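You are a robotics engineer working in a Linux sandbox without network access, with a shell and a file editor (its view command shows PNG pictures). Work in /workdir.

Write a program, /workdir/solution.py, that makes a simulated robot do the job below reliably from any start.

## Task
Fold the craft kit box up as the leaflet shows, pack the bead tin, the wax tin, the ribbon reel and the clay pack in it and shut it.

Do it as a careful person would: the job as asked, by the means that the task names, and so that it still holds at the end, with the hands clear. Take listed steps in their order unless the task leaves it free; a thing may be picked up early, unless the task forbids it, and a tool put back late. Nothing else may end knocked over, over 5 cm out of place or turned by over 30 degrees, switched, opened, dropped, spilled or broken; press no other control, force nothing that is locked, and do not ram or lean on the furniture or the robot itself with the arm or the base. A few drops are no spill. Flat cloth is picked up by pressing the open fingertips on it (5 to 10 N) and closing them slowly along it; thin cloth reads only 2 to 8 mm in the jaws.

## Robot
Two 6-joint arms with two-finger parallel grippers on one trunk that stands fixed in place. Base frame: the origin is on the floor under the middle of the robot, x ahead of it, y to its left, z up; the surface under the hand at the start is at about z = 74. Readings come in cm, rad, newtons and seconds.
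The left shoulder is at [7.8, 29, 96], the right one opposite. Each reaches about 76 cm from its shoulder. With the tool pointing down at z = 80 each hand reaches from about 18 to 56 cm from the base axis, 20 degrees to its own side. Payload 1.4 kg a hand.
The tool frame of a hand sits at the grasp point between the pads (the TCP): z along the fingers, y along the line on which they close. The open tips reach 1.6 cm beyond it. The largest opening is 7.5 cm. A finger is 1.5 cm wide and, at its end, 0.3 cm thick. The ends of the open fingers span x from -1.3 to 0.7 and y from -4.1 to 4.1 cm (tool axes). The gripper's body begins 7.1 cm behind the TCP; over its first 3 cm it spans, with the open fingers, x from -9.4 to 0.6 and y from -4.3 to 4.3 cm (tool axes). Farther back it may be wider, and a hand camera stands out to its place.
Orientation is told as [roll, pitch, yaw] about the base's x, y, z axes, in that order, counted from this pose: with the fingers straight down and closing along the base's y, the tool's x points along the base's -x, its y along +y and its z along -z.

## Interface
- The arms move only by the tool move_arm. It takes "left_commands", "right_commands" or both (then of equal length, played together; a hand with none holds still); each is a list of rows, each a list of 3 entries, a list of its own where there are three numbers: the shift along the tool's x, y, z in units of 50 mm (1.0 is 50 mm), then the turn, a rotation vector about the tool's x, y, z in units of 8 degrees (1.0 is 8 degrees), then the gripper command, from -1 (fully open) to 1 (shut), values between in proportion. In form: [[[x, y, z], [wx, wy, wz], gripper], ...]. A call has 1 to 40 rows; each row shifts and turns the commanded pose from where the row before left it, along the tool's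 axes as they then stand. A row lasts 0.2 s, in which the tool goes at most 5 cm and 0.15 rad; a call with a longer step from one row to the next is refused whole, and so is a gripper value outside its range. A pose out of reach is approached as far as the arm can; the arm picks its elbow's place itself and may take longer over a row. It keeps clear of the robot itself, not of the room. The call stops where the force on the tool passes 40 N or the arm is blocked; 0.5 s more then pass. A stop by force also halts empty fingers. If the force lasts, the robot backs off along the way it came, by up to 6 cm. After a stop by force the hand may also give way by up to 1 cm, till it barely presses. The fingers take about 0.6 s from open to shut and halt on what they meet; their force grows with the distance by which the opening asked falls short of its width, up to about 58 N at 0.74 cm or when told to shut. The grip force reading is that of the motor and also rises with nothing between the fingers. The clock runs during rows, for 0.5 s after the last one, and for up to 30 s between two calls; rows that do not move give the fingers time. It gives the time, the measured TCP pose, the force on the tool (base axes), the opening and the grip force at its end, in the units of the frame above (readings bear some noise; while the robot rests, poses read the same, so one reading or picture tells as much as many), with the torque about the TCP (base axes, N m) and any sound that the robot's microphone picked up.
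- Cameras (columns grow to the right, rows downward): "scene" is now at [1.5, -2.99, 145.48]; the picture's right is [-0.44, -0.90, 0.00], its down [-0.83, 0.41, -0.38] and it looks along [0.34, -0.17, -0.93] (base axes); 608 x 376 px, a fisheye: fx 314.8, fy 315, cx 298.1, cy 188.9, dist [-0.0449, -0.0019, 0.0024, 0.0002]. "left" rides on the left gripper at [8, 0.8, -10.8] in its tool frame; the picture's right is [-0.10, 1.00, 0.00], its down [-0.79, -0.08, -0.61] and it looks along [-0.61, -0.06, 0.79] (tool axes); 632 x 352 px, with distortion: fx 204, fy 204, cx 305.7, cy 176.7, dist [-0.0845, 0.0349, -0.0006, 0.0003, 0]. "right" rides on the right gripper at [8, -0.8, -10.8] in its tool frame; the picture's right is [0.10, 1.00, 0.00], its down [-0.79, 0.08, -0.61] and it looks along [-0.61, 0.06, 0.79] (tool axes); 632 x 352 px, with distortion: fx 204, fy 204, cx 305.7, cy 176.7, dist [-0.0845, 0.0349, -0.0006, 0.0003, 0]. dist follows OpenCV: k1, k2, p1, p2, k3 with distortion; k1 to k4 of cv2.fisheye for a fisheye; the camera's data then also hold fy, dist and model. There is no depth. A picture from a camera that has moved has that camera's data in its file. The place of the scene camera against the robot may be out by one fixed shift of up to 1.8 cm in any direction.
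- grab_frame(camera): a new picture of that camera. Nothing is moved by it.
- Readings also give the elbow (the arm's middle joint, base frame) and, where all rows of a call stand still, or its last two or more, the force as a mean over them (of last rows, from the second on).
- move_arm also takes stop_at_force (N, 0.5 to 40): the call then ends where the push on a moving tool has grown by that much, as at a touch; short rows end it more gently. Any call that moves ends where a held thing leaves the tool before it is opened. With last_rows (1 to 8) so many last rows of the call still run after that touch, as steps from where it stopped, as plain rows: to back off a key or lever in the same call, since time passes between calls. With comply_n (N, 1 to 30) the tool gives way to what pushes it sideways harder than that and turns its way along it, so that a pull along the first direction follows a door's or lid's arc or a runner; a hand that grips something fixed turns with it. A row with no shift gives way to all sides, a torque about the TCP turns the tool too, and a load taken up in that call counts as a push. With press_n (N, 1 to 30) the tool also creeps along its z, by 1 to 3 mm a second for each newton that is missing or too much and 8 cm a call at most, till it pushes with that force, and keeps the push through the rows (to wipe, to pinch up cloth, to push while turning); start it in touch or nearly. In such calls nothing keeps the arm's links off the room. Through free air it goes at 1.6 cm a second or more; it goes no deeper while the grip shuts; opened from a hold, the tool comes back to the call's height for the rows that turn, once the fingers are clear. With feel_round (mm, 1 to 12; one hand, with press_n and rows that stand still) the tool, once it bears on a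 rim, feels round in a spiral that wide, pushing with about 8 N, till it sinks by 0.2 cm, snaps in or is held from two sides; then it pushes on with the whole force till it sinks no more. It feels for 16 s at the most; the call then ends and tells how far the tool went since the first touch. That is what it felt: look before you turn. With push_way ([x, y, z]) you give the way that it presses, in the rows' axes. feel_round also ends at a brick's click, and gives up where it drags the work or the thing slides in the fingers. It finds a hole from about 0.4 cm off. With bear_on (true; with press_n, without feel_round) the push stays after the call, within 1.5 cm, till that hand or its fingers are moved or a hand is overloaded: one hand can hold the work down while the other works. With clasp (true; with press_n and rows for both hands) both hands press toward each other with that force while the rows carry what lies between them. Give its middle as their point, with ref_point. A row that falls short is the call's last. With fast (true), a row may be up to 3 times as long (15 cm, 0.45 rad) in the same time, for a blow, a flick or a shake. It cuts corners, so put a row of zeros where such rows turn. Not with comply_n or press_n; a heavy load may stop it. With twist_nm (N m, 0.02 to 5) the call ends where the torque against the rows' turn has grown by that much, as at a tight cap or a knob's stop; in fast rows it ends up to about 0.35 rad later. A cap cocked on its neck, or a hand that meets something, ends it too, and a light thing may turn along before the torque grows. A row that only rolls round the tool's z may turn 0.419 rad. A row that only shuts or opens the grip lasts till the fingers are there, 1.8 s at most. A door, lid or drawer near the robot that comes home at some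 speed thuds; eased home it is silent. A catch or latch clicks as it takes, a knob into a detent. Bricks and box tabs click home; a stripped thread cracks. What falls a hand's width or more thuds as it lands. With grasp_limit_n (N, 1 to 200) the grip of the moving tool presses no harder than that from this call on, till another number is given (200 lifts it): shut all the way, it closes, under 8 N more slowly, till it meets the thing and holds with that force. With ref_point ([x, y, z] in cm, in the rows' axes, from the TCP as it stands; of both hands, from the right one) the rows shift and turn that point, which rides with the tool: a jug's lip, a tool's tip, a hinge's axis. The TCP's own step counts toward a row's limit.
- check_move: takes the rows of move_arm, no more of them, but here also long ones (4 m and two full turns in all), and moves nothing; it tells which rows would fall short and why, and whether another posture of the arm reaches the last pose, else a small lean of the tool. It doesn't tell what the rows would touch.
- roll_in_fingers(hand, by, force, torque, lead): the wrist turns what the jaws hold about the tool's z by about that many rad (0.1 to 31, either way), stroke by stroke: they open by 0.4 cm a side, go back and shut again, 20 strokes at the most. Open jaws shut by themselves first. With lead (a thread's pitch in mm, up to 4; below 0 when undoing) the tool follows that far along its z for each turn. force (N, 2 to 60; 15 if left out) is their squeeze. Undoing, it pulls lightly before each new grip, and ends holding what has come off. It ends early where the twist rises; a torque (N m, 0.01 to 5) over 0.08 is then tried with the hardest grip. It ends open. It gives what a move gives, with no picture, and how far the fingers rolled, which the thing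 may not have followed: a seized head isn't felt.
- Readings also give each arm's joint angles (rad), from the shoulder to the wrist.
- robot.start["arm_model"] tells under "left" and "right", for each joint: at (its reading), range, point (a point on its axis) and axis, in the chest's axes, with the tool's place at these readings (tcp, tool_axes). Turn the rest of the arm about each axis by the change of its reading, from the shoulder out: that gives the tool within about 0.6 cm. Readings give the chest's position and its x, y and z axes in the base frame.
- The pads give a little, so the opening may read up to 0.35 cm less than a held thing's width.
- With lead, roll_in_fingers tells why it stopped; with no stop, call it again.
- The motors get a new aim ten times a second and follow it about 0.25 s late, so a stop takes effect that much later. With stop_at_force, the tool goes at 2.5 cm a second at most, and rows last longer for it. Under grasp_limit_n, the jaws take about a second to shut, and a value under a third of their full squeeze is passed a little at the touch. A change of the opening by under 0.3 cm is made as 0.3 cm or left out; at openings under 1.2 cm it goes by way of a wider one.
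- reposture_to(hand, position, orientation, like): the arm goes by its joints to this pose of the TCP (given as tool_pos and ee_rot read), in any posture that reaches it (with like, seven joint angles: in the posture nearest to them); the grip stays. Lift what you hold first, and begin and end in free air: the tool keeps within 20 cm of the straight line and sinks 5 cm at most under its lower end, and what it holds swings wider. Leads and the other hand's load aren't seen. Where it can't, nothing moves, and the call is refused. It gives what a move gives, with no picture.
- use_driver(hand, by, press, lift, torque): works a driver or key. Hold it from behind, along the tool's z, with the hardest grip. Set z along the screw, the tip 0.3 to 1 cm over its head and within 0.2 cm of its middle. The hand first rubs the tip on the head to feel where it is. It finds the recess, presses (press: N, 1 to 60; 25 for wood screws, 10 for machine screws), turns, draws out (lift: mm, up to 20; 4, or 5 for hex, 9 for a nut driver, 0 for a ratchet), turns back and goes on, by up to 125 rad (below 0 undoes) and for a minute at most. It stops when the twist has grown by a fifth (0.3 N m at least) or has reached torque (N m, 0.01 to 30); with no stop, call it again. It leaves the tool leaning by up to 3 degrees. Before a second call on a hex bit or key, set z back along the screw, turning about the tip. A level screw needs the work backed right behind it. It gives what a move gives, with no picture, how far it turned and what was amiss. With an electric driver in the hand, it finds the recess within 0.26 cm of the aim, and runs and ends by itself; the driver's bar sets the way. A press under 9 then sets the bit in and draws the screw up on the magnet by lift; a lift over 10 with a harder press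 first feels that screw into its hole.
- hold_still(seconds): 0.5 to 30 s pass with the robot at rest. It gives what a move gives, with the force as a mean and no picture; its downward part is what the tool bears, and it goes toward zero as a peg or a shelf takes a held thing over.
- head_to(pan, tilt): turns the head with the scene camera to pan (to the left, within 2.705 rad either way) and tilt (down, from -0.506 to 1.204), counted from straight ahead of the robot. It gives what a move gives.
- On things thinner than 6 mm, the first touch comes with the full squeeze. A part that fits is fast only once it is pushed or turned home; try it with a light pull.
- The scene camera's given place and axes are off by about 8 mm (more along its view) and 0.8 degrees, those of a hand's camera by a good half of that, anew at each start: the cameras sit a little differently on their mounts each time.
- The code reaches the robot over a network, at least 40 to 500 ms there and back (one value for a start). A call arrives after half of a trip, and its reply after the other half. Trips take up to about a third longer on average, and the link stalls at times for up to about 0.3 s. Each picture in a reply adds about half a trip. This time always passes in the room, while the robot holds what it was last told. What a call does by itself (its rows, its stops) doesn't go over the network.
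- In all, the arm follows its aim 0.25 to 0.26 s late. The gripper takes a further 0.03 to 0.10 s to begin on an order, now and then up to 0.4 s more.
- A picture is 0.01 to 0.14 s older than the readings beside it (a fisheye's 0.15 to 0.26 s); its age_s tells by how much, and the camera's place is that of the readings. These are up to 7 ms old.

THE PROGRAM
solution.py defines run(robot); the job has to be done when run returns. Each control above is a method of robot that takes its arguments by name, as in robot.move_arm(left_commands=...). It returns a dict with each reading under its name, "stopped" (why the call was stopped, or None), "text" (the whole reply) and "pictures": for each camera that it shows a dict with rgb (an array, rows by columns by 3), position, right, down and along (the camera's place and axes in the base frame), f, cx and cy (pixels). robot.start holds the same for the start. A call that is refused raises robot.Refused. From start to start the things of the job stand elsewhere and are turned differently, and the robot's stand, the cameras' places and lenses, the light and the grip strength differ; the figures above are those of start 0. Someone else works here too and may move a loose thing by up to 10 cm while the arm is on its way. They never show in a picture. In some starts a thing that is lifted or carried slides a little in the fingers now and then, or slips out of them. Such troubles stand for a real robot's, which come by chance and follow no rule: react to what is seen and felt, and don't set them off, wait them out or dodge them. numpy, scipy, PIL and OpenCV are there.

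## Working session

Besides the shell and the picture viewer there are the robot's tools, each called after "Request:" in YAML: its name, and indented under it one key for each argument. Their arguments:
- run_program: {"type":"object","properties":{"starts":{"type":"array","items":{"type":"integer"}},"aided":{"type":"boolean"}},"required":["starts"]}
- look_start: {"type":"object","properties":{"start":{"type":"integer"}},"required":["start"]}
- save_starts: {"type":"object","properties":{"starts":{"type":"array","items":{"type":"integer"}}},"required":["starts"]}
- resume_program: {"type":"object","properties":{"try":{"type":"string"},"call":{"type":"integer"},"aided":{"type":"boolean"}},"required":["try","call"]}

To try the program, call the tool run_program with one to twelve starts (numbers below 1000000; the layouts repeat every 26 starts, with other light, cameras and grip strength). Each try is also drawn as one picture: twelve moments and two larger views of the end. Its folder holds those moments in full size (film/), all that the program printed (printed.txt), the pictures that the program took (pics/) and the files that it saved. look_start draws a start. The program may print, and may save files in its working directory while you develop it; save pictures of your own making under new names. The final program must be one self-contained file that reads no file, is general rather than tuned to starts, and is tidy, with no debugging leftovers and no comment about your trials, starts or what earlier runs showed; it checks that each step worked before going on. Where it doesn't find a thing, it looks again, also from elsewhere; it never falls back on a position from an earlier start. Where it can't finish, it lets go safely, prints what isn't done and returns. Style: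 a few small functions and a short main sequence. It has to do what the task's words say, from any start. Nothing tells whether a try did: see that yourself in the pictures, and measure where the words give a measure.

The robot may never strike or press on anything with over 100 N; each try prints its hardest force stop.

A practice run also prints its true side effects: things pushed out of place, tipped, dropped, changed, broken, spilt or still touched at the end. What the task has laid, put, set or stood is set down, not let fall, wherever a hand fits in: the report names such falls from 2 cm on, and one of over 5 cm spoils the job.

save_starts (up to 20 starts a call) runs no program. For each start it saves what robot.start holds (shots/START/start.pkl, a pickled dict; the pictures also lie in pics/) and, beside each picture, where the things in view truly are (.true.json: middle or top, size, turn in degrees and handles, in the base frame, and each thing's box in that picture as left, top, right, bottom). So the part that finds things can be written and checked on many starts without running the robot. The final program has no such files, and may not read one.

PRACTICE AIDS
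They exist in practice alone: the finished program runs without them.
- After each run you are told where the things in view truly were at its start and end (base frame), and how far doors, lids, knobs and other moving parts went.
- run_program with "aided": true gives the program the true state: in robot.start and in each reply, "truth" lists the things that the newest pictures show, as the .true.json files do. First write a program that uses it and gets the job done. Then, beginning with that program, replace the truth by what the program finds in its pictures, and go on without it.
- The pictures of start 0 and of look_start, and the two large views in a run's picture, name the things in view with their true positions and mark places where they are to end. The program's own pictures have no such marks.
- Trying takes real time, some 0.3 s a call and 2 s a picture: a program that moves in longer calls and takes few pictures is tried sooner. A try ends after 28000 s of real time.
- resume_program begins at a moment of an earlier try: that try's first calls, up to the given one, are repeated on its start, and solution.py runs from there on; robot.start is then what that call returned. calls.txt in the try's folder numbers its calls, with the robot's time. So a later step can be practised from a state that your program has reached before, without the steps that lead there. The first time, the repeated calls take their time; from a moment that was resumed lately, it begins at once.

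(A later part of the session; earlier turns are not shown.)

```bash
cd /workdir; cat dev/p5_5pack.py; cat dev/mk.sh; wc -l dev/p[1-6]_*.py
```

```text
# ---------------------------------------------------------------- packing

# A supply's colour beside the tray's grey (logs of red, green and blue), how far down its flank has that colour,
# its length and width, and the grip that it bears.
Supply = namedtuple('Supply', 'name colour flank length width grip')
SUPPLIES = [Supply('bead tin', (0.6, 0.6, 0.6), 0, 4.8, 4.8, 12), Supply('wax tin', (0.5, 0.32, -0.24), 1.6, 4.2, 4.2, 12),
            Supply('ribbon reel', (0.45, -0.18, 0), 0, 4.6, 4.6, 10), Supply('clay pack', (0.5, 0.07, -0.27), 1.6, 5.6, 3.8, 5)]
SLOTS = [(3.7, 3.25), (3.7, -3.25), (-2.0, 3.25), (-2.0, -3.25)]
CELL, DRAW = 0.2, 4.0


def grid(half):
    return np.dstack(np.meshgrid(*[np.arange(-half, half + CELL / 2, CELL)] * 2, 0)[:3])


def stencil(supply, yaw, slant):
    """Weights that add up the supply's top and flank, as seen at this slant, and take off a band round them."""
    u, v, _ = np.moveaxis(np.abs([(grid(6) + depth * slant) @ turn(2, yaw) for depth in np.linspace(0, supply.flank, 3)]), -1, 0)
    out = np.hypot(u, v) - supply.width / 2 if supply.length == supply.width else np.maximum(u - supply.length / 2, v - supply.width / 2)
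    inside, band = out.min(0) < -0.1, np.abs(out.min(0) - 0.5) < 0.5
    return (inside / inside.sum() - band / band.sum()).astype(np.float32)


def tray_grey(view, tray, box):
    """The log of the commonest hue on the tray's floor, if enough of that is seen."""
    floor = put(tray, np.array(list(product(range(-9, 10), range(-9, 10), [TABLE + 0.4]))))[None]
    colours = np.log(view.sample(floor, view.rgb)[view.sample(floor, view.unhidden(box.rim())) > 0.9] + 10)
    alike = np.linalg.norm(np.diff(colours)[:, None] - np.diff(colours), axis=-1) < 0.08
    return np.median(colours[alike[alike.sum(1).argmax()]], 0) if len(colours) > 80 else None


def likeness(colours, grey, supply):
    """How near colours are to a supply's hue, or to what glaring light makes of it; a white one has to be bright."""
    shades = np.log(colours + 10) - grey
    plain, glaring = shades - supply.colour, shades - np.minimum(np.add(supply.colour, 0.2), np.log(258) - grey)
    off = np.minimum(np.linalg.norm(np.diff(plain), axis=-1), np.hypot(np.linalg.norm(np.diff(glaring), axis=-1), glaring.mean(-1)))
    bright = 1 if np.ptp(supply.colour) else np.clip(2 * shades.mean(-1) + 0.1, 0, 2)
    return (np.clip(0.32 - off, 0, 0.22) * bright).astype(np.float32)


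def find_supply(view, grey, supply, near, span, hiding):
    """How clearly a supply shows near a place, and a frame that lies where and as it does."""
    points, far = grid(span + 4) + vec(near.x, near.y, TABLE + 2.2), np.linalg.norm(grid(span + 4), axis=-1) / span
    like = likeness(view.sample(points, cv2.GaussianBlur(view.rgb, (0, 0), 0.7)), grey, supply)
    for operation, size in ((cv2.MORPH_CLOSE, 9), (cv2.MORPH_TOPHAT, 37)):
        like = cv2.morphologyEx(like, operation, cv2.getStructuringElement(cv2.MORPH_ELLIPSE, (size, size)))
    like = np.minimum(like, 0.22) * view.sample(points, view.unhidden(*hiding, margin=-0.3))
    yaws = range(0, 180 if supply.length > supply.width else 1, 10)
    slant = np.clip((near.origin - view.eye) / (view.eye[2] - TABLE - 1.3), -1.3, 1.3) * (1, 1, 0)
    scores = np.array([cv2.filter2D(like, -1, stencil(supply, yaw, slant)) for yaw in yaws]) * (far < 1) * (1 - 0.15 * far)
    turned, *cell = np.unravel_index(scores.argmax(), scores.shape)
    return scores.max(), Box(*points[tuple(cell)][:2], yaws[turned])


def beside(points, spots):
    """How far points are from supplies that lie at these spots."""
    return np.min([np.maximum(np.hypot(points[..., 0] - spot.x, points[..., 1] - spot.y) - 2.5, points[..., 2] - TABLE - 2.2)
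                   for spot in [Box(0, 999, 0), *spots]], 0)


def in_the_way(supply, spot, free):
    """How far a supply in the box reaches under the tuck or a wing, or into a free slot."""
    size = vec(supply.length, supply.width, 0)
    depth, breadth, _ = np.abs(turn(2, spot.yaw * (supply.length > supply.width))) @ size / 2
    return max(depth - spot.x - 5.75, breadth + abs(spot.y) - 7.3, *(4.5 - np.hypot(spot.x - u, spot.y - v) for u, v in free))


def apart_on_table(rim, points):
    return np.linalg.norm((rim[..., None, :] - points)[..., :2], axis=-1).min((-1, -2))


def astride(u, v, z, pitch, heading, width, push=0):
    """Jaws round a supply that lies at u, v, their ends so far over its ground."""
    x = np.interp(pitch, (-30, 0, 45), (-1.3, -0.5, 0.7))
    low = max((corner - x) * np.sin(np.radians(pitch)) for corner in (-1.3, 0.7))
    return Box(0, 0, 0).way(vec(u, v, z + low + 0.35), pose(pitch, heading=heading), width, (0, 0, -push), vec(x, 0, 1.6))


def pickings(supply, avoid, gap):
    """From a place with a good view down to a supply, with jaws that are open by this gap beyond it, and up again."""
    options, oblong = [], supply.length > supply.width
    for heading, (pitch, short) in product(range(0, 360, 15), [*product((-25, -12, 0, 10, 20, 30, 38, 45), [0]), *[(45, 1)] * oblong]):
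        askew, endwise = oblong * abs((heading + 45) % 90 - 45), oblong and 45 < heading % 180 < 135
        if askew + short <= 15 * (not endwise):
            back, size = -turn(2, heading)[:2, 0], supply.length if endwise else supply.width
            ways = [astride(*max(pitch - 20, 0) / 4 * back, 8 + max(pitch, 0) / 10, min(pitch, 32), heading, OPEN)]
            ways += [astride(*(short + z * max(pitch, 0) / 130) * back, z, pitch, heading, min(size + gap + askew / 15, OPEN), push)
                     for z, push in ((4, 0), (0, 2), (4, 0))]
            options.append((abs(pitch - 10) / 4 + askew + 12 * endwise + 15 * short, ways, (pitch, size)))
    return Moves(options, avoid, tray=False)


def layings(box, supply, pick, free, taken):
    """From the box's middle down to a free slot, and up again; the hand is pitched much as it was when it took the supply."""
    (held, size), options = pick.notes, []
    headings = [a for a in range(0, 360, 15) if supply.length == supply.width or abs((a + 45) % 90 - 45) <= 15]
    for slot, heading, pitch in product(free, headings, held + np.arange(-24, 17, 8)):
        steps = (0.4, 4.2, 0, 0), (1, 3.6, 0, 0), (1, 0, 0, 1.5), (1, 0, size + 1, 0), (1, 8, size + 1, 0)
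        askew = (supply.length > supply.width) * (heading % 90 > 0)
        depth = supply.length if (heading % 180 in (0, 15, 165)) == (size == supply.width) else supply.width
        front = slot[0] < 0
        cost = abs(pitch - held) ** 2 / 30 + 8 * askew + 5 * ((supply.width > 4.5) == front) + (3 + 12 * front) * (depth > 5)
        options.append((cost, [astride(*share * vec(*slot), z, pitch, heading, width, push) for share, z, width, push in steps],
                        (*slot, 90 * (depth == supply.width))))
    return Moves(options, lambda balls: np.minimum(box.distance(balls, WALLS), beside(balls, taken)), sides=(pick.arm.side,))


def tray_hooks(heading, far):
    """Shut fingers inside the tray's rim draw it against this heading."""
    rim = 9.8 / np.abs(turn(2, heading)[:2, 0]).max()
    steps = (2, 9, 0, 0), (2, 0, 0, 3), (0, 0, 1.5, 2), (-far, 0, 3, 2), (1 - far, 1, 0, 0), (1 - far, 6, 0, 0)
    return Moves([(pitch / 4, [astride(*(inside - rim) * turn(2, heading)[:2, 0], z, pitch, heading, 0)._replace(force=turn(2, heading) @ vec(-pull, 0, -push))
                               for inside, z, pull, push in steps], None) for pitch in (15, 25, 35)], tray=False)


class Packer:
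    """Takes the supplies into the box one by one; the spots of those that are packed are kept in the box's axes."""

    def __init__(self, job):
        self.job, self.rig, self.greys, self.tries = job, job.rig, {}, Counter()
        self.loose, self.packed, self.shift = dict.fromkeys(SUPPLIES, Box(*job.room.tray)), {}, np.zeros(3)

    def spot(self, supply):
        box, inner = self.job.box, self.packed.get(supply)
        return Box(*box.world((inner.x, inner.y, 0))[:2], box.yaw + inner.yaw) if inner else self.loose[supply]

    def note(self, supply, spot, packed):
        """Files a supply as packed or as loose."""
        (self.loose if packed else self.packed).pop(supply, None)
        (self.packed if packed else self.loose)[supply] = spot

    def sighted(self, view, supply, span):
        """Looks for a supply round where it was, within this span if it is loose; tells whether it is there."""
        box, loose = self.job.box, supply in self.loose
        if (grey := tray_grey(view, self.job.room.tray, box)) is not None:
            self.greys[view.camera] = grey
        if (grey := self.greys.get(view.camera, self.greys.get('scene'))) is None:
            return False
        walls = [box.world([box.on(panel, *corner) for corner in PANELS[panel][3]]) for panel in WALLS]
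        score, spot = find_supply(view, grey, supply, self.spot(supply), span if loose else 4.5, walls * loose)
        if score > 0.075:
            u, v, _ = box.local(spot.origin)
            packed = max(abs(u), abs(v)) < 7
            self.note(supply, Box(u, v, spot.yaw - box.yaw) if packed else spot, packed)
        return score > 0.075

    def seek(self):
        """Sees where the box and the supplies are; one that has been missed is looked for farther afield."""
        self.job.park(*self.rig.arms)
        self.job.sight.expect(place=0.5)
        self.job.sight.update([scene := self.job.sight.view('scene')])
        self.track_tray(scene)
        for supply in SUPPLIES:
            self.sighted(scene, supply, min(12 + 7 * self.tries['look', supply], 33))

    def slots(self):
        """The slots of the packed supplies, and those that are free."""
        order = min(permutations(SLOTS), key=lambda order: sum((spot.x - u) ** 2 + (spot.y - v) ** 2 for spot, (u, v) in zip(self.packed.values(), order)))
        return dict(zip(self.packed, order)), order[len(self.packed):]

    def picks(self, supply):
        """The good plans for taking a supply, one for each arm and pitch, the cheapest first."""
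        spot, box = self.spot(supply), self.job.box
        others = [self.spot(other) for other in SUPPLIES if other is not supply]
        world = lambda balls: spot.world(balls - TABLE * Z)
        moves = pickings(supply, lambda balls: np.minimum(box.distance(world(balls), WALLS), beside(world(balls), others)), OPEN if supply in self.loose else 2)
        plans = sorted((plan.crowded() for arm in self.rig.arms for plan in moves.plans(arm, [spot], self.job.room, 40)), key=lambda plan: plan.cost)
        return [plan for i, plan in enumerate(plans)
                if plan.cost < plans[0].cost + 20 and not any(other.arm is plan.arm and other.notes == plan.notes for other in plans[:i])]

    def plan_carry(self, supply, picks):
        """The pick that goes best with laying the supply into the box, and the plan for that."""
        box, shape = self.job.box, self.job.box.moved()
        lays = [layings(shape, supply, pick, self.slots()[1], self.packed.values()) for pick in picks]
        costs = [pick.cost + min(lay.best([pick.arm], [box], self.job.room).cost, 30 + max(20 - pick.notes[0], 0)) for pick, lay in zip(picks, lays)]
        spread = shape.folded(front=0, back=0, **dict.fromkeys(SIDES.values(), 0))
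        return picks[np.argmin(costs)], *self.job.arrange(lays[np.argmin(costs)], shapes=[spread], toll=self.lid_in_the_way, content=20)

    def lid_in_the_way(self, places):
        """The cost of having to carry the supplies high over the open lid."""
        x, y, _ = np.moveaxis(self.job.room.tray - places, -1, 0)
        return np.interp(np.cos(np.arctan2(y, x) - np.radians(places[..., 2])), (0.4, 0.7), (0, 28))

    def track_tray(self, scene):
        """Sees where the tray is, and how far that is from where it stood at first."""
        job, first = self.job, self.job.first_view.correct(self.job.sight.errors[CAMERAS['scene']])
        start, now = (find_tray(view, around(place, 9, 36)) for view, place in ((first, job.room.tray - self.shift), (scene, job.room.tray)))
        if start is not None and now is not None:
            job.room.tray, self.shift = now, (now - start) * (1, 1, 0)

    def draw_tray(self, spot):
        """Draws the tray a little nearer, to bring its far corner within reach; it has to stay near its place."""
        room, arm = self.job.room, min(self.rig.arms, key=lambda arm: np.hypot(spot.x - 6, spot.y - 30 * arm.side))
        heading = np.degrees(np.arctan2(spot.y - 30 * arm.side, spot.x - 6))
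        away, aside, _ = self.shift @ turn(2, heading)
        far = min(away + np.sqrt(max(DRAW ** 2 - aside ** 2, 0)), 2.2)
        self.tries['draw'] += 1 if far > 0.6 else 6
        if far > 0.6:
            plan = tray_hooks(heading - room.tray[2], far).best([arm], [Box(*room.tray)], room)
            track = plan.at(Box(*room.tray))[3].at - np.outer((0, 7, 14), turn(2, heading)[:, 0])
            self.job.arrange(toll=lambda places: 15 * np.maximum(6 - apart_on_table(rims(self.job.box, places), track), 0))
            self.job.park(*self.rig.arms)
            self.job.travel(arm, plan.at(Box(*room.tray))[0]._replace(width=OPEN))
            if (tray := find_tray(self.job.sight.view(arm.name), around(room.tray, 3, 9))) is not None:
                room.tray = tray
            arm.go(*plan.at(Box(*room.tray)), step=0.8)
            room.tray, self.shift = (place - far * turn(2, heading)[:, 0] for place in (room.tray, self.shift))

    def pick_up(self, supply, plan):
        """Looks from close by and takes a supply; gives the ways that led to it, or None if it lies elsewhere."""
        arm, before = plan.arm, self.spot(supply)
        self.job.make_way(plan)
        self.job.posture = arm, arm.solve(plan.at(before)[0])
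        self.job.travel(arm, plan.at(before)[0])
        if not self.sighted(self.job.sight.view(arm.name), supply, 11):
            self.tries['look', supply] += 1
            if self.tries['look', supply] % 3:
                raise Halted(f'the {supply.name} is not seen')
        spot = self.spot(supply)
        turned = (supply.length > supply.width) * ((spot.yaw - before.yaw + 90) % 180 - 90)
        if abs(turned) > 30 or np.linalg.norm(spot.origin - before.origin) > 3:
            return None
        _, *ways = plan.at(Box(spot.x, spot.y, before.yaw + turned))
        arm.go(ways[0], step=1.3)
        if arm.descend(ways[1]) > 1.4 or not self.holds(arm, supply, plan.notes[1]):
            self.job.let_go(arm)
            raise Halted(f'the {supply.name} is missed')
        return ways

    def holds(self, arm, supply, size):
        arm.grip(0, supply.grip, still=4)
        return abs(arm.width() - size) < 0.8

    def release(self, arm, supply, spot):
        """Opens just enough, rises, and looks at what is left in the box."""
        opened = arm.way._replace(width=arm.width() + 1, force=np.zeros(3))
        arm.go(opened, step=9, still=2)
        self.note(supply, spot, True)
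        arm.go(lifted(opened, 8.5), step=1.5)
        self.sighted(self.job.sight.view(arm.name), supply, 0)

    def lay_down(self, supply, plan, size, source):
        """Sets a supply down in its slot, farther out if it comes to lie on a neighbour; if it cannot get there, it is put back."""
        arm = plan.arm
        for attempt in range(3):
            with suppress(Halted):
                arm.go(lifted(source[2]._replace(width=0) if attempt == 0 else arm.way, 4), step=1.3)
                self.job.approach(plan, laden=True)
                x, y, _ = self.job.box.world(np.sign(plan.notes) * (0.6, 0.9, 0) * min(attempt, 1))
                _, over, down, *_ = plan.at(self.job.box.moved(x, y, self.job.box.yaw))
                arm.go(over, step=1.3)
                if arm.descend(down) < 0.55 + 0.7 * attempt and arm.width() > size - 0.8:
                    return self.release(arm, supply, Box(*plan.notes))
            if not self.holds(arm, supply, size):
                self.note(supply, Box(*arm.point()[:2], 0), False)
                self.tries['look', supply] += 3
                raise Halted(f'the {supply.name} has slipped')
        self.job.travel(arm, source[0]._replace(width=0), laden=True)
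        arm.go(source[1]._replace(width=0), source[1], source[2])
        self.job.blame()

    def fetch(self, supply):
        for _ in range(3):
            spot, picks = self.spot(supply), self.picks(supply)
            far = np.hypot(spot.x - 6, abs(spot.y) - 30) > 61 and np.abs(within(self.job.room.tray, spot.origin)).max() < 10
            if picks[0].cost > 35 and far and self.tries['draw'] < 6:
                return self.draw_tray(spot)
            if picks[0].cost > 500:
                raise Failed(f'the {supply.name} is out of reach')
            pick, lay = self.plan_carry(supply, picks)
            if source := self.pick_up(supply, pick):
                return self.lay_down(supply, lay, pick.notes[1], source)

    def astray(self):
        """A packed supply that is in the way and within reach; each try at moving it makes a little more pass."""
        excess = {supply: in_the_way(supply, spot, self.slots()[1]) - 0.06 * self.tries['nudge', supply] ** 2 for supply, spot in self.packed.items()}
        return next((supply for supply in sorted(excess, key=excess.get, reverse=True) if excess[supply] > 0 and self.picks(supply)[0].cost < 90), None)

    def nudge(self, supply):
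        """Takes a packed supply again and moves it to its slot, so low that it pushes its neighbours along."""
        slot, spot, plan = self.slots()[0][supply], self.packed[supply], self.picks(supply)[0]
        arm, shift = plan.arm, self.job.box.R @ vec(slot[0] - spot.x, slot[1] - spot.y, 0)
        self.tries['nudge', supply] += 1
        if self.pick_up(supply, plan):
            goal = arm.point() + shift
            for _ in range(2):
                there = arm.way._replace(at=arm.way.at + (goal - arm.point()) * (1, 1, 0), force=np.zeros(3))
                arm.go(lifted(arm.way, there.at[2] - TABLE + 0.9), raised(there, 0.9), there, step=0.6)
            self.release(arm, supply, Box(*slot, spot.yaw))


def pack_supplies(job):
    packer = Packer(job)
    for _ in range(30):
        try:
            packer.seek()
            if supply := packer.astray():
                packer.nudge(supply)
            elif packer.loose:
                packer.fetch(min(packer.loose, key=lambda supply: packer.picks(supply)[0].cost - 4 * (supply.length - supply.width)))
            else:
                break
        except Halted:
            job.blame()
            job.withdraw()
    if packer.loose:
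        raise Failed(f"the {' and the '.join(supply.name for supply in packer.loose)} could not be packed")
    job.room.heap = 0.5
#!/bin/bash
# mk.sh exp.py [checkpoint.pkl ...]
cd /workdir/dev; cat p[0-5]_*.py truth.py devlib.py > ../solution.py; x=$1; shift; cd /workdir
python3 - "$@" >> solution.py <<'PY'
import sys, base64, pickle, os
cps = {}
for f in sys.argv[1:]:
    d = open(f, 'rb').read(); n = pickle.loads(d)['n']; run = os.path.dirname(f)
    t = [float(l.split()[1]) for l in open(run + '/calls.txt') if l.split()[0] == str(n)][0]
    cps[t] = base64.b64encode(d).decode(); print('resume', os.path.basename(run), n, t, file=sys.stderr)
print('CP=%r' % (cps or None))
PY
cat dev/$x >> solution.py; python3 -m py_compile solution.py
   278 dev/p1_motion.py
   155 dev/p2_model.py
   280 dev/p3_vision.py
   438 dev/p4_planning.py
   127 dev/p5_1flaps.py
    82 dev/p5_2ears.py
   174 dev/p5_3front.py
    39 dev/p5_4back.py
   310 dev/p5_5pack.py
   130 dev/p5_6shut.py
    18 dev/p6_main.py
  2031 total
```

```bash
cd /workdir; cat dev/p1_motion.py; cat dev/p6_main.py
```

```text
"""Folds the craft kit box as its leaflet shows, packs the four supplies in it and shuts it."""
from collections import Counter, namedtuple
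from contextlib import contextmanager, suppress
from functools import lru_cache
from itertools import permutations, product

import cv2
import numpy as np
from scipy.optimize import least_squares
from scipy.spatial import ConvexHull
from scipy.spatial.transform import Rotation

TABLE = 74.0
DOWN = np.diag([-1.0, 1.0, -1.0])
TIP = np.array([-0.3, 0.0, 1.6])
WRIST = np.array([-4.4, 0.0, -16.63])
UPPER, FORE, LINK, BEND = 26.4, 25.225, 7.4, 0.2402
LOW = np.array([-2.5, -1.5, 0.45, -1.53, 0.05, -2.05])
HIGH = np.array([2.5, 2.03, 3.0, 1.53, 3.09, 2.05])
STIFFNESS = np.array([80.0, 80, 80, 10, 10, 10])
PLAY = np.radians([0.25, 1.15, 0.95, 0.9, 0.6, 0.9])
LEAD = 11.5
MOUNT = 17.5, 88.0
OPEN = 7.5
Z = np.array([0.0, 0.0, 1.0])

# A point of the tool (off) is to be at a place (at), turned as R, with this opening, pushing with this force.
Way = namedtuple('Way', 'at R off width force')


class Failed(Exception):
    """A step could not be done."""


class Halted(Exception):
    """A move was stopped, or a hand did not get to where it should."""


class Slipped(Halted):
    """A move was stopped because the jaws lost what they bore on."""


# ---------------------------------------------------------------- the arms

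def vec(*a):
    return np.array(a, float)


def unit(v):
    return v / (np.linalg.norm(v, axis=-1, keepdims=True) + 1e-9)


def turn(axis, degrees):
    """Rotation matrices about x (0), y (1) or z (2)."""
    a = np.radians(degrees)
    i, j = (axis + 1) % 3, (axis + 2) % 3
    R = np.zeros(np.shape(a) + (3, 3))
    R[..., axis, axis] = 1
    R[..., i, i] = R[..., j, j] = np.cos(a)
    R[..., j, i], R[..., i, j] = np.sin(a), -np.sin(a)
    return R


def apply(R, v):
    return np.einsum('...ij,...j->...i', R, v)


def inverse(side, p, R):
    """Joint angles for TCP poses; side is 1 for the left arm and -1 for the right one."""
    w = p + apply(R, WRIST) - vec(6, 30 * side, 96)
    heading = np.arctan2(w[..., 1], w[..., 0])
    M = turn(2, -np.degrees(heading)) @ R @ DOWN
    pitch = np.arctan2(M[..., 0, 2], M[..., 2, 2])
    r = np.hypot(w[..., 0], w[..., 1]) - 2 + LINK * np.sin(pitch)
    z = w[..., 2] + LINK * np.cos(pitch)
    c = (r * r + z * z - UPPER ** 2 - FORE ** 2) / (2 * UPPER * FORE)
    elbow = np.arccos(np.clip(c, -1, 1))
    q2 = np.arctan2(r, z) - np.arctan2(FORE * np.sin(elbow), UPPER + FORE * np.cos(elbow))
    q3 = elbow + BEND - np.maximum(c - 1, 0)
    return np.stack([-side * heading, q2, q3, np.pi + pitch - q2 - q3,
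                     np.pi / 2 - side * np.arcsin(np.clip(M[..., 1, 2], -1, 1)),
                     side * np.arctan2(M[..., 1, 0], M[..., 1, 1])], -1)


def forward(side, q):
    """TCP place and axes, and a point and the axis of each joint."""
    d = np.degrees(q)
    H = turn(2, -side * d[..., 0])
    A = H @ turn(1, d[..., 1])
    B = A @ turn(1, d[..., 2] - np.degrees(BEND))
    C = H @ turn(1, d[..., 1:4].sum(-1) - 180)
    R = C @ turn(0, side * (d[..., 4] - 90)) @ turn(2, side * d[..., 5]) @ DOWN
    shoulder = vec(6, 30 * side, 96) + 2 * H[..., 0]
    elbow = shoulder + UPPER * A[..., 2]
    knuckle = elbow + FORE * B[..., 2]
    wrist = knuckle - LINK * C[..., 2]
    points = np.stack([shoulder - 2 * H[..., 0], shoulder, elbow, knuckle, wrist, wrist], -2)
    axes = np.stack([-side * H[..., 2], H[..., 1], H[..., 1], H[..., 1], side * C[..., 0], -side * R[..., 2]], -2)
    return wrist - apply(R, WRIST), R, points, axes


def loaded(side, at, R, off, force):
    """Joint angles of a pose, and the angles to aim at so that the soft arm pushes with a force there."""
    q = inverse(side, at - apply(R, off), R)
    _, _, points, axes = forward(side, q)
    torque = np.einsum('...ij,...j->...i', np.cross(axes, (at[..., None, :] - points) / 100), force)
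    return q, q + torque / STIFFNESS


def slack(q):
    """How far the joints are from their ends, in rad."""
    return np.minimum(q - LOW, HIGH - q).min(-1)


def between(a, b, step, n=1):
    """Ways from a to b, a row apart."""
    spin = Rotation.from_matrix(a.R.T @ b.R).as_rotvec()
    span = max(np.linalg.norm(b.at - a.at), np.linalg.norm(spin) * 14, np.linalg.norm(b.force - a.force) / 4)
    n = max(n, int(np.ceil(span / step)))
    mix = lambda x, y, t: x + (y - x) * t
    return [Way(mix(a.at, b.at, t), a.R @ Rotation.from_rotvec(spin * t).as_matrix(), mix(a.off, b.off, t),
                a.width if b.width is None else mix(a.width, b.width, t), mix(a.force, b.force, t)) for t in np.arange(1, n + 1) / n]


class Arm:
    """Turns wanted poses into rows, making up for the softness, the friction and the errors of the joints."""

    def __init__(self, rig, name):
        self.rig, self.name, self.side = rig, name, 1 if name == 'left' else -1
        self.offsets, self.shift, self.failures = np.zeros(6), np.zeros(3), []
        self.home = Way(vec(29, 28 * self.side, TABLE + 24), DOWN, TIP, OPEN, np.zeros(3))
        self.adopt(self.width())

    def read(self, what):
        return np.array(self.rig.reply[f'{self.name}_{what}'], float)

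    def width(self):
        return float(self.read('gripper_width'))

    def reading(self):
        return self.read('tool_pos'), Rotation.from_euler('xyz', self.read('ee_rot')).as_matrix() @ DOWN

    def joints(self):
        return inverse(self.side, *self.reading()) + self.offsets

    def pose(self):
        p, R = forward(self.side, self.joints())[:2]
        return p + self.shift, R

    def point(self, off=TIP):
        p, R = self.pose()
        return p + R @ off

    def miss(self):
        return self.way.at - self.point(self.way.off)

    def balls(self):
        """The arm's balls where it is and where it is aimed."""
        return arm_balls(self.side, np.array([self.joints(), inverse(self.side, *self.aim) + self.offsets]), self.width()) + self.shift

    def solve(self, way):
        return inverse(self.side, way.at - self.shift - way.R @ way.off, way.R)

    def path(self, ways, step=0.1):
        """Joint angles that lead from the first of these ways through the others."""
        q = np.clip([self.solve(way) for way in ways], LOW + 0.02, HIGH - 0.02)
        return np.vstack([np.linspace(a, b, int(np.abs(b - a).max() / step) + 2)[1:] for a, b in zip(q, q[1:])])

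    def ways(self, q, like):
        return [like._replace(at=p + self.shift + R @ like.off, R=R) for p, R in zip(*forward(self.side, q)[:2])]

    def distrust(self, q):
        """The cost of runs of joint angles that come near to postures in which work has failed."""
        return sum(10 * np.exp(-np.sum((q - failure)[..., 1:] ** 2, -1) / 0.06).max(-1) for failure in self.failures)

    def adopt(self, width):
        """Takes the pose that the arm has for the one that is wanted."""
        self.aim, self.q, self.play = self.reading(), self.joints(), np.zeros(6)
        self.way = Way(self.point(), self.pose()[1], TIP, width, np.zeros(3))

    def anchor(self):
        """Makes the commanded pose a known one again."""
        before = self.aim, self.q, self.play, self.way
        self.adopt(self.way.width)
        try:
            self.rig.call('reposture_to', hand=self.name, position=self.read('tool_pos').tolist(), orientation=self.read('ee_rot').tolist())
        except self.rig.robot.Refused:
            self.aim, self.q, self.play, self.way = before

    def here(self, goal):
        """The present way, told for the same point of the tool as the goal."""
        return self.way._replace(at=self.way.at + self.way.R @ (goal.off - self.way.off), off=goal.off)

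    def rows(self, goal, step, n=1):
        rows = []
        for way in between(self.here(goal), goal, step, n):
            q, aim = loaded(self.side, way.at - self.shift, way.R, way.off, way.force)
            aim = q + (aim - q) * LEAD / max(LEAD, np.linalg.norm(np.diff(forward(self.side, np.array([q, aim]))[0], axis=0)))
            self.play = np.clip(self.play + (q - self.q) / 0.008, -1, 1)
            self.q, self.way = q, way
            rows += self.reach(*forward(self.side, np.clip(aim + PLAY * self.play - self.offsets, LOW, HIGH))[:2], way.width)
        return rows

    def reach(self, p, R, width):
        p0, R0 = self.aim
        spin = Rotation.from_matrix(R0.T @ R).as_rotvec()
        n = int(max(np.linalg.norm(p - p0) / 4.9, np.linalg.norm(spin) / 0.147)) + 1
        self.aim = p, R
        return [[((R0 @ Rotation.from_rotvec(spin * i / n).as_matrix()).T @ (p - p0) / n / 5).tolist(),
                 (spin / n / np.radians(8)).tolist(), float(np.clip(1 - 2 * width / OPEN, -1, 1))] for i in range(n)]

    def go(self, *ways, **options):
        self.rig.play({self: ways}, **options)

    def insist(self, most=12):
        """Pushes harder till the tool is at its place."""
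        _, _, points, axes = forward(self.side, self.q)
        J = np.cross(axes, (self.way.at - points) / 100)
        for _ in range(3):
            if np.linalg.norm(self.miss()) > 0.5:
                force = self.way.force + np.linalg.solve(100 * J.T @ (J / STIFFNESS[:, None]) + 0.1 * np.eye(3), self.miss())
                self.go(self.way._replace(force=force * min(1, most / np.linalg.norm(force))))

    def descend(self, goal):
        """Goes down to a way, making up for what the hand is off a little above it; tells how far over the way it has stopped."""
        slope = self.here(goal).at - goal.at
        above = lambda height, miss: goal._replace(at=goal.at + slope * height / slope[2] + miss, force=np.zeros(3))
        self.go(above(2.6, 0), step=1.3)
        miss = self.miss()
        self.go(above(1.9, miss), above(1, miss), goal._replace(at=goal.at + miss), step=0.6)
        return (self.point(goal.off) - goal.at)[2]

    def grip(self, width, limit=200, still=1):
        self.go(self.way._replace(width=width), step=9, still=still, grasp_limit_n=limit)


class Rig:
    def __init__(self, robot):
        self.robot, self.reply, self.clicks = robot, robot.start, 0
        self.arms = self.left, self.right = Arm(self, 'left'), Arm(self, 'right')

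    def call(self, control, **arguments):
        """A stop takes the aims of both arms back to where they are."""
        self.reply = getattr(self.robot, control)(**arguments)
        for arm in self.arms * bool(self.reply['stopped']):
            arm.aim = arm.reading()
        self.clicks += self.reply['text'].lower().count('click')
        return self.reply

    def other(self, arm):
        return self.right if arm is self.left else self.left

    def play(self, moves, step=1.0, still=0, **options):
        """Plays the arms' lists of ways side by side, way for way."""
        rows = {arm: [] for arm in moves}
        rest = lambda part, n: [[[0, 0, 0], [0, 0, 0], part[-1][2]]] * n
        for ways in zip(*moves.values()):
            n = max(len(between(arm.here(way), way, step)) for arm, way in zip(moves, ways))
            for arm, way in zip(moves, ways):
                rows[arm] += arm.rows(way, step, n)
            length = max(map(len, rows.values()))
            for part in rows.values():
                part += rest(part, length - len(part))
        for i in range(0, length + still, 40):
            commands = {arm.name + '_commands': (part + rest(part, still))[i:i + 40] for arm, part in rows.items()}
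            reply = self.call('move_arm', **commands, **options)
            if reply['stopped'] or 'out of reach' in reply['text']:
                for arm in moves:
                    arm.adopt(arm.way.width)
                    if not reply['stopped']:
                        arm.anchor()
                why = reply['stopped'] or 'a pose is out of reach'
                raise Slipped(why) if 'left the tool' in why else Halted(why)
        if any(np.linalg.norm(arm.miss()) > 4.2 for arm in moves):
            raise Halted('a hand has strayed')

    def picture(self, camera):
        return self.robot.grab_frame(camera=camera)['pictures'][camera]


def run(robot):
    job = Job(robot)
    try:
        job.survey()
        raise_flaps(job, SIDES.values(), 86)
        fold_ears(job)
        fold_front(job)
        crease_back(job)
        fold_lid_flaps(job)
        set_down(job)
        pack_supplies(job)
        shut_lid(job)
    except (Failed, Halted, robot.Refused) as trouble:
        print(f'The job is not done: {trouble}; the steps after that were left out.')
        if job.room:
            job.withdraw()
```

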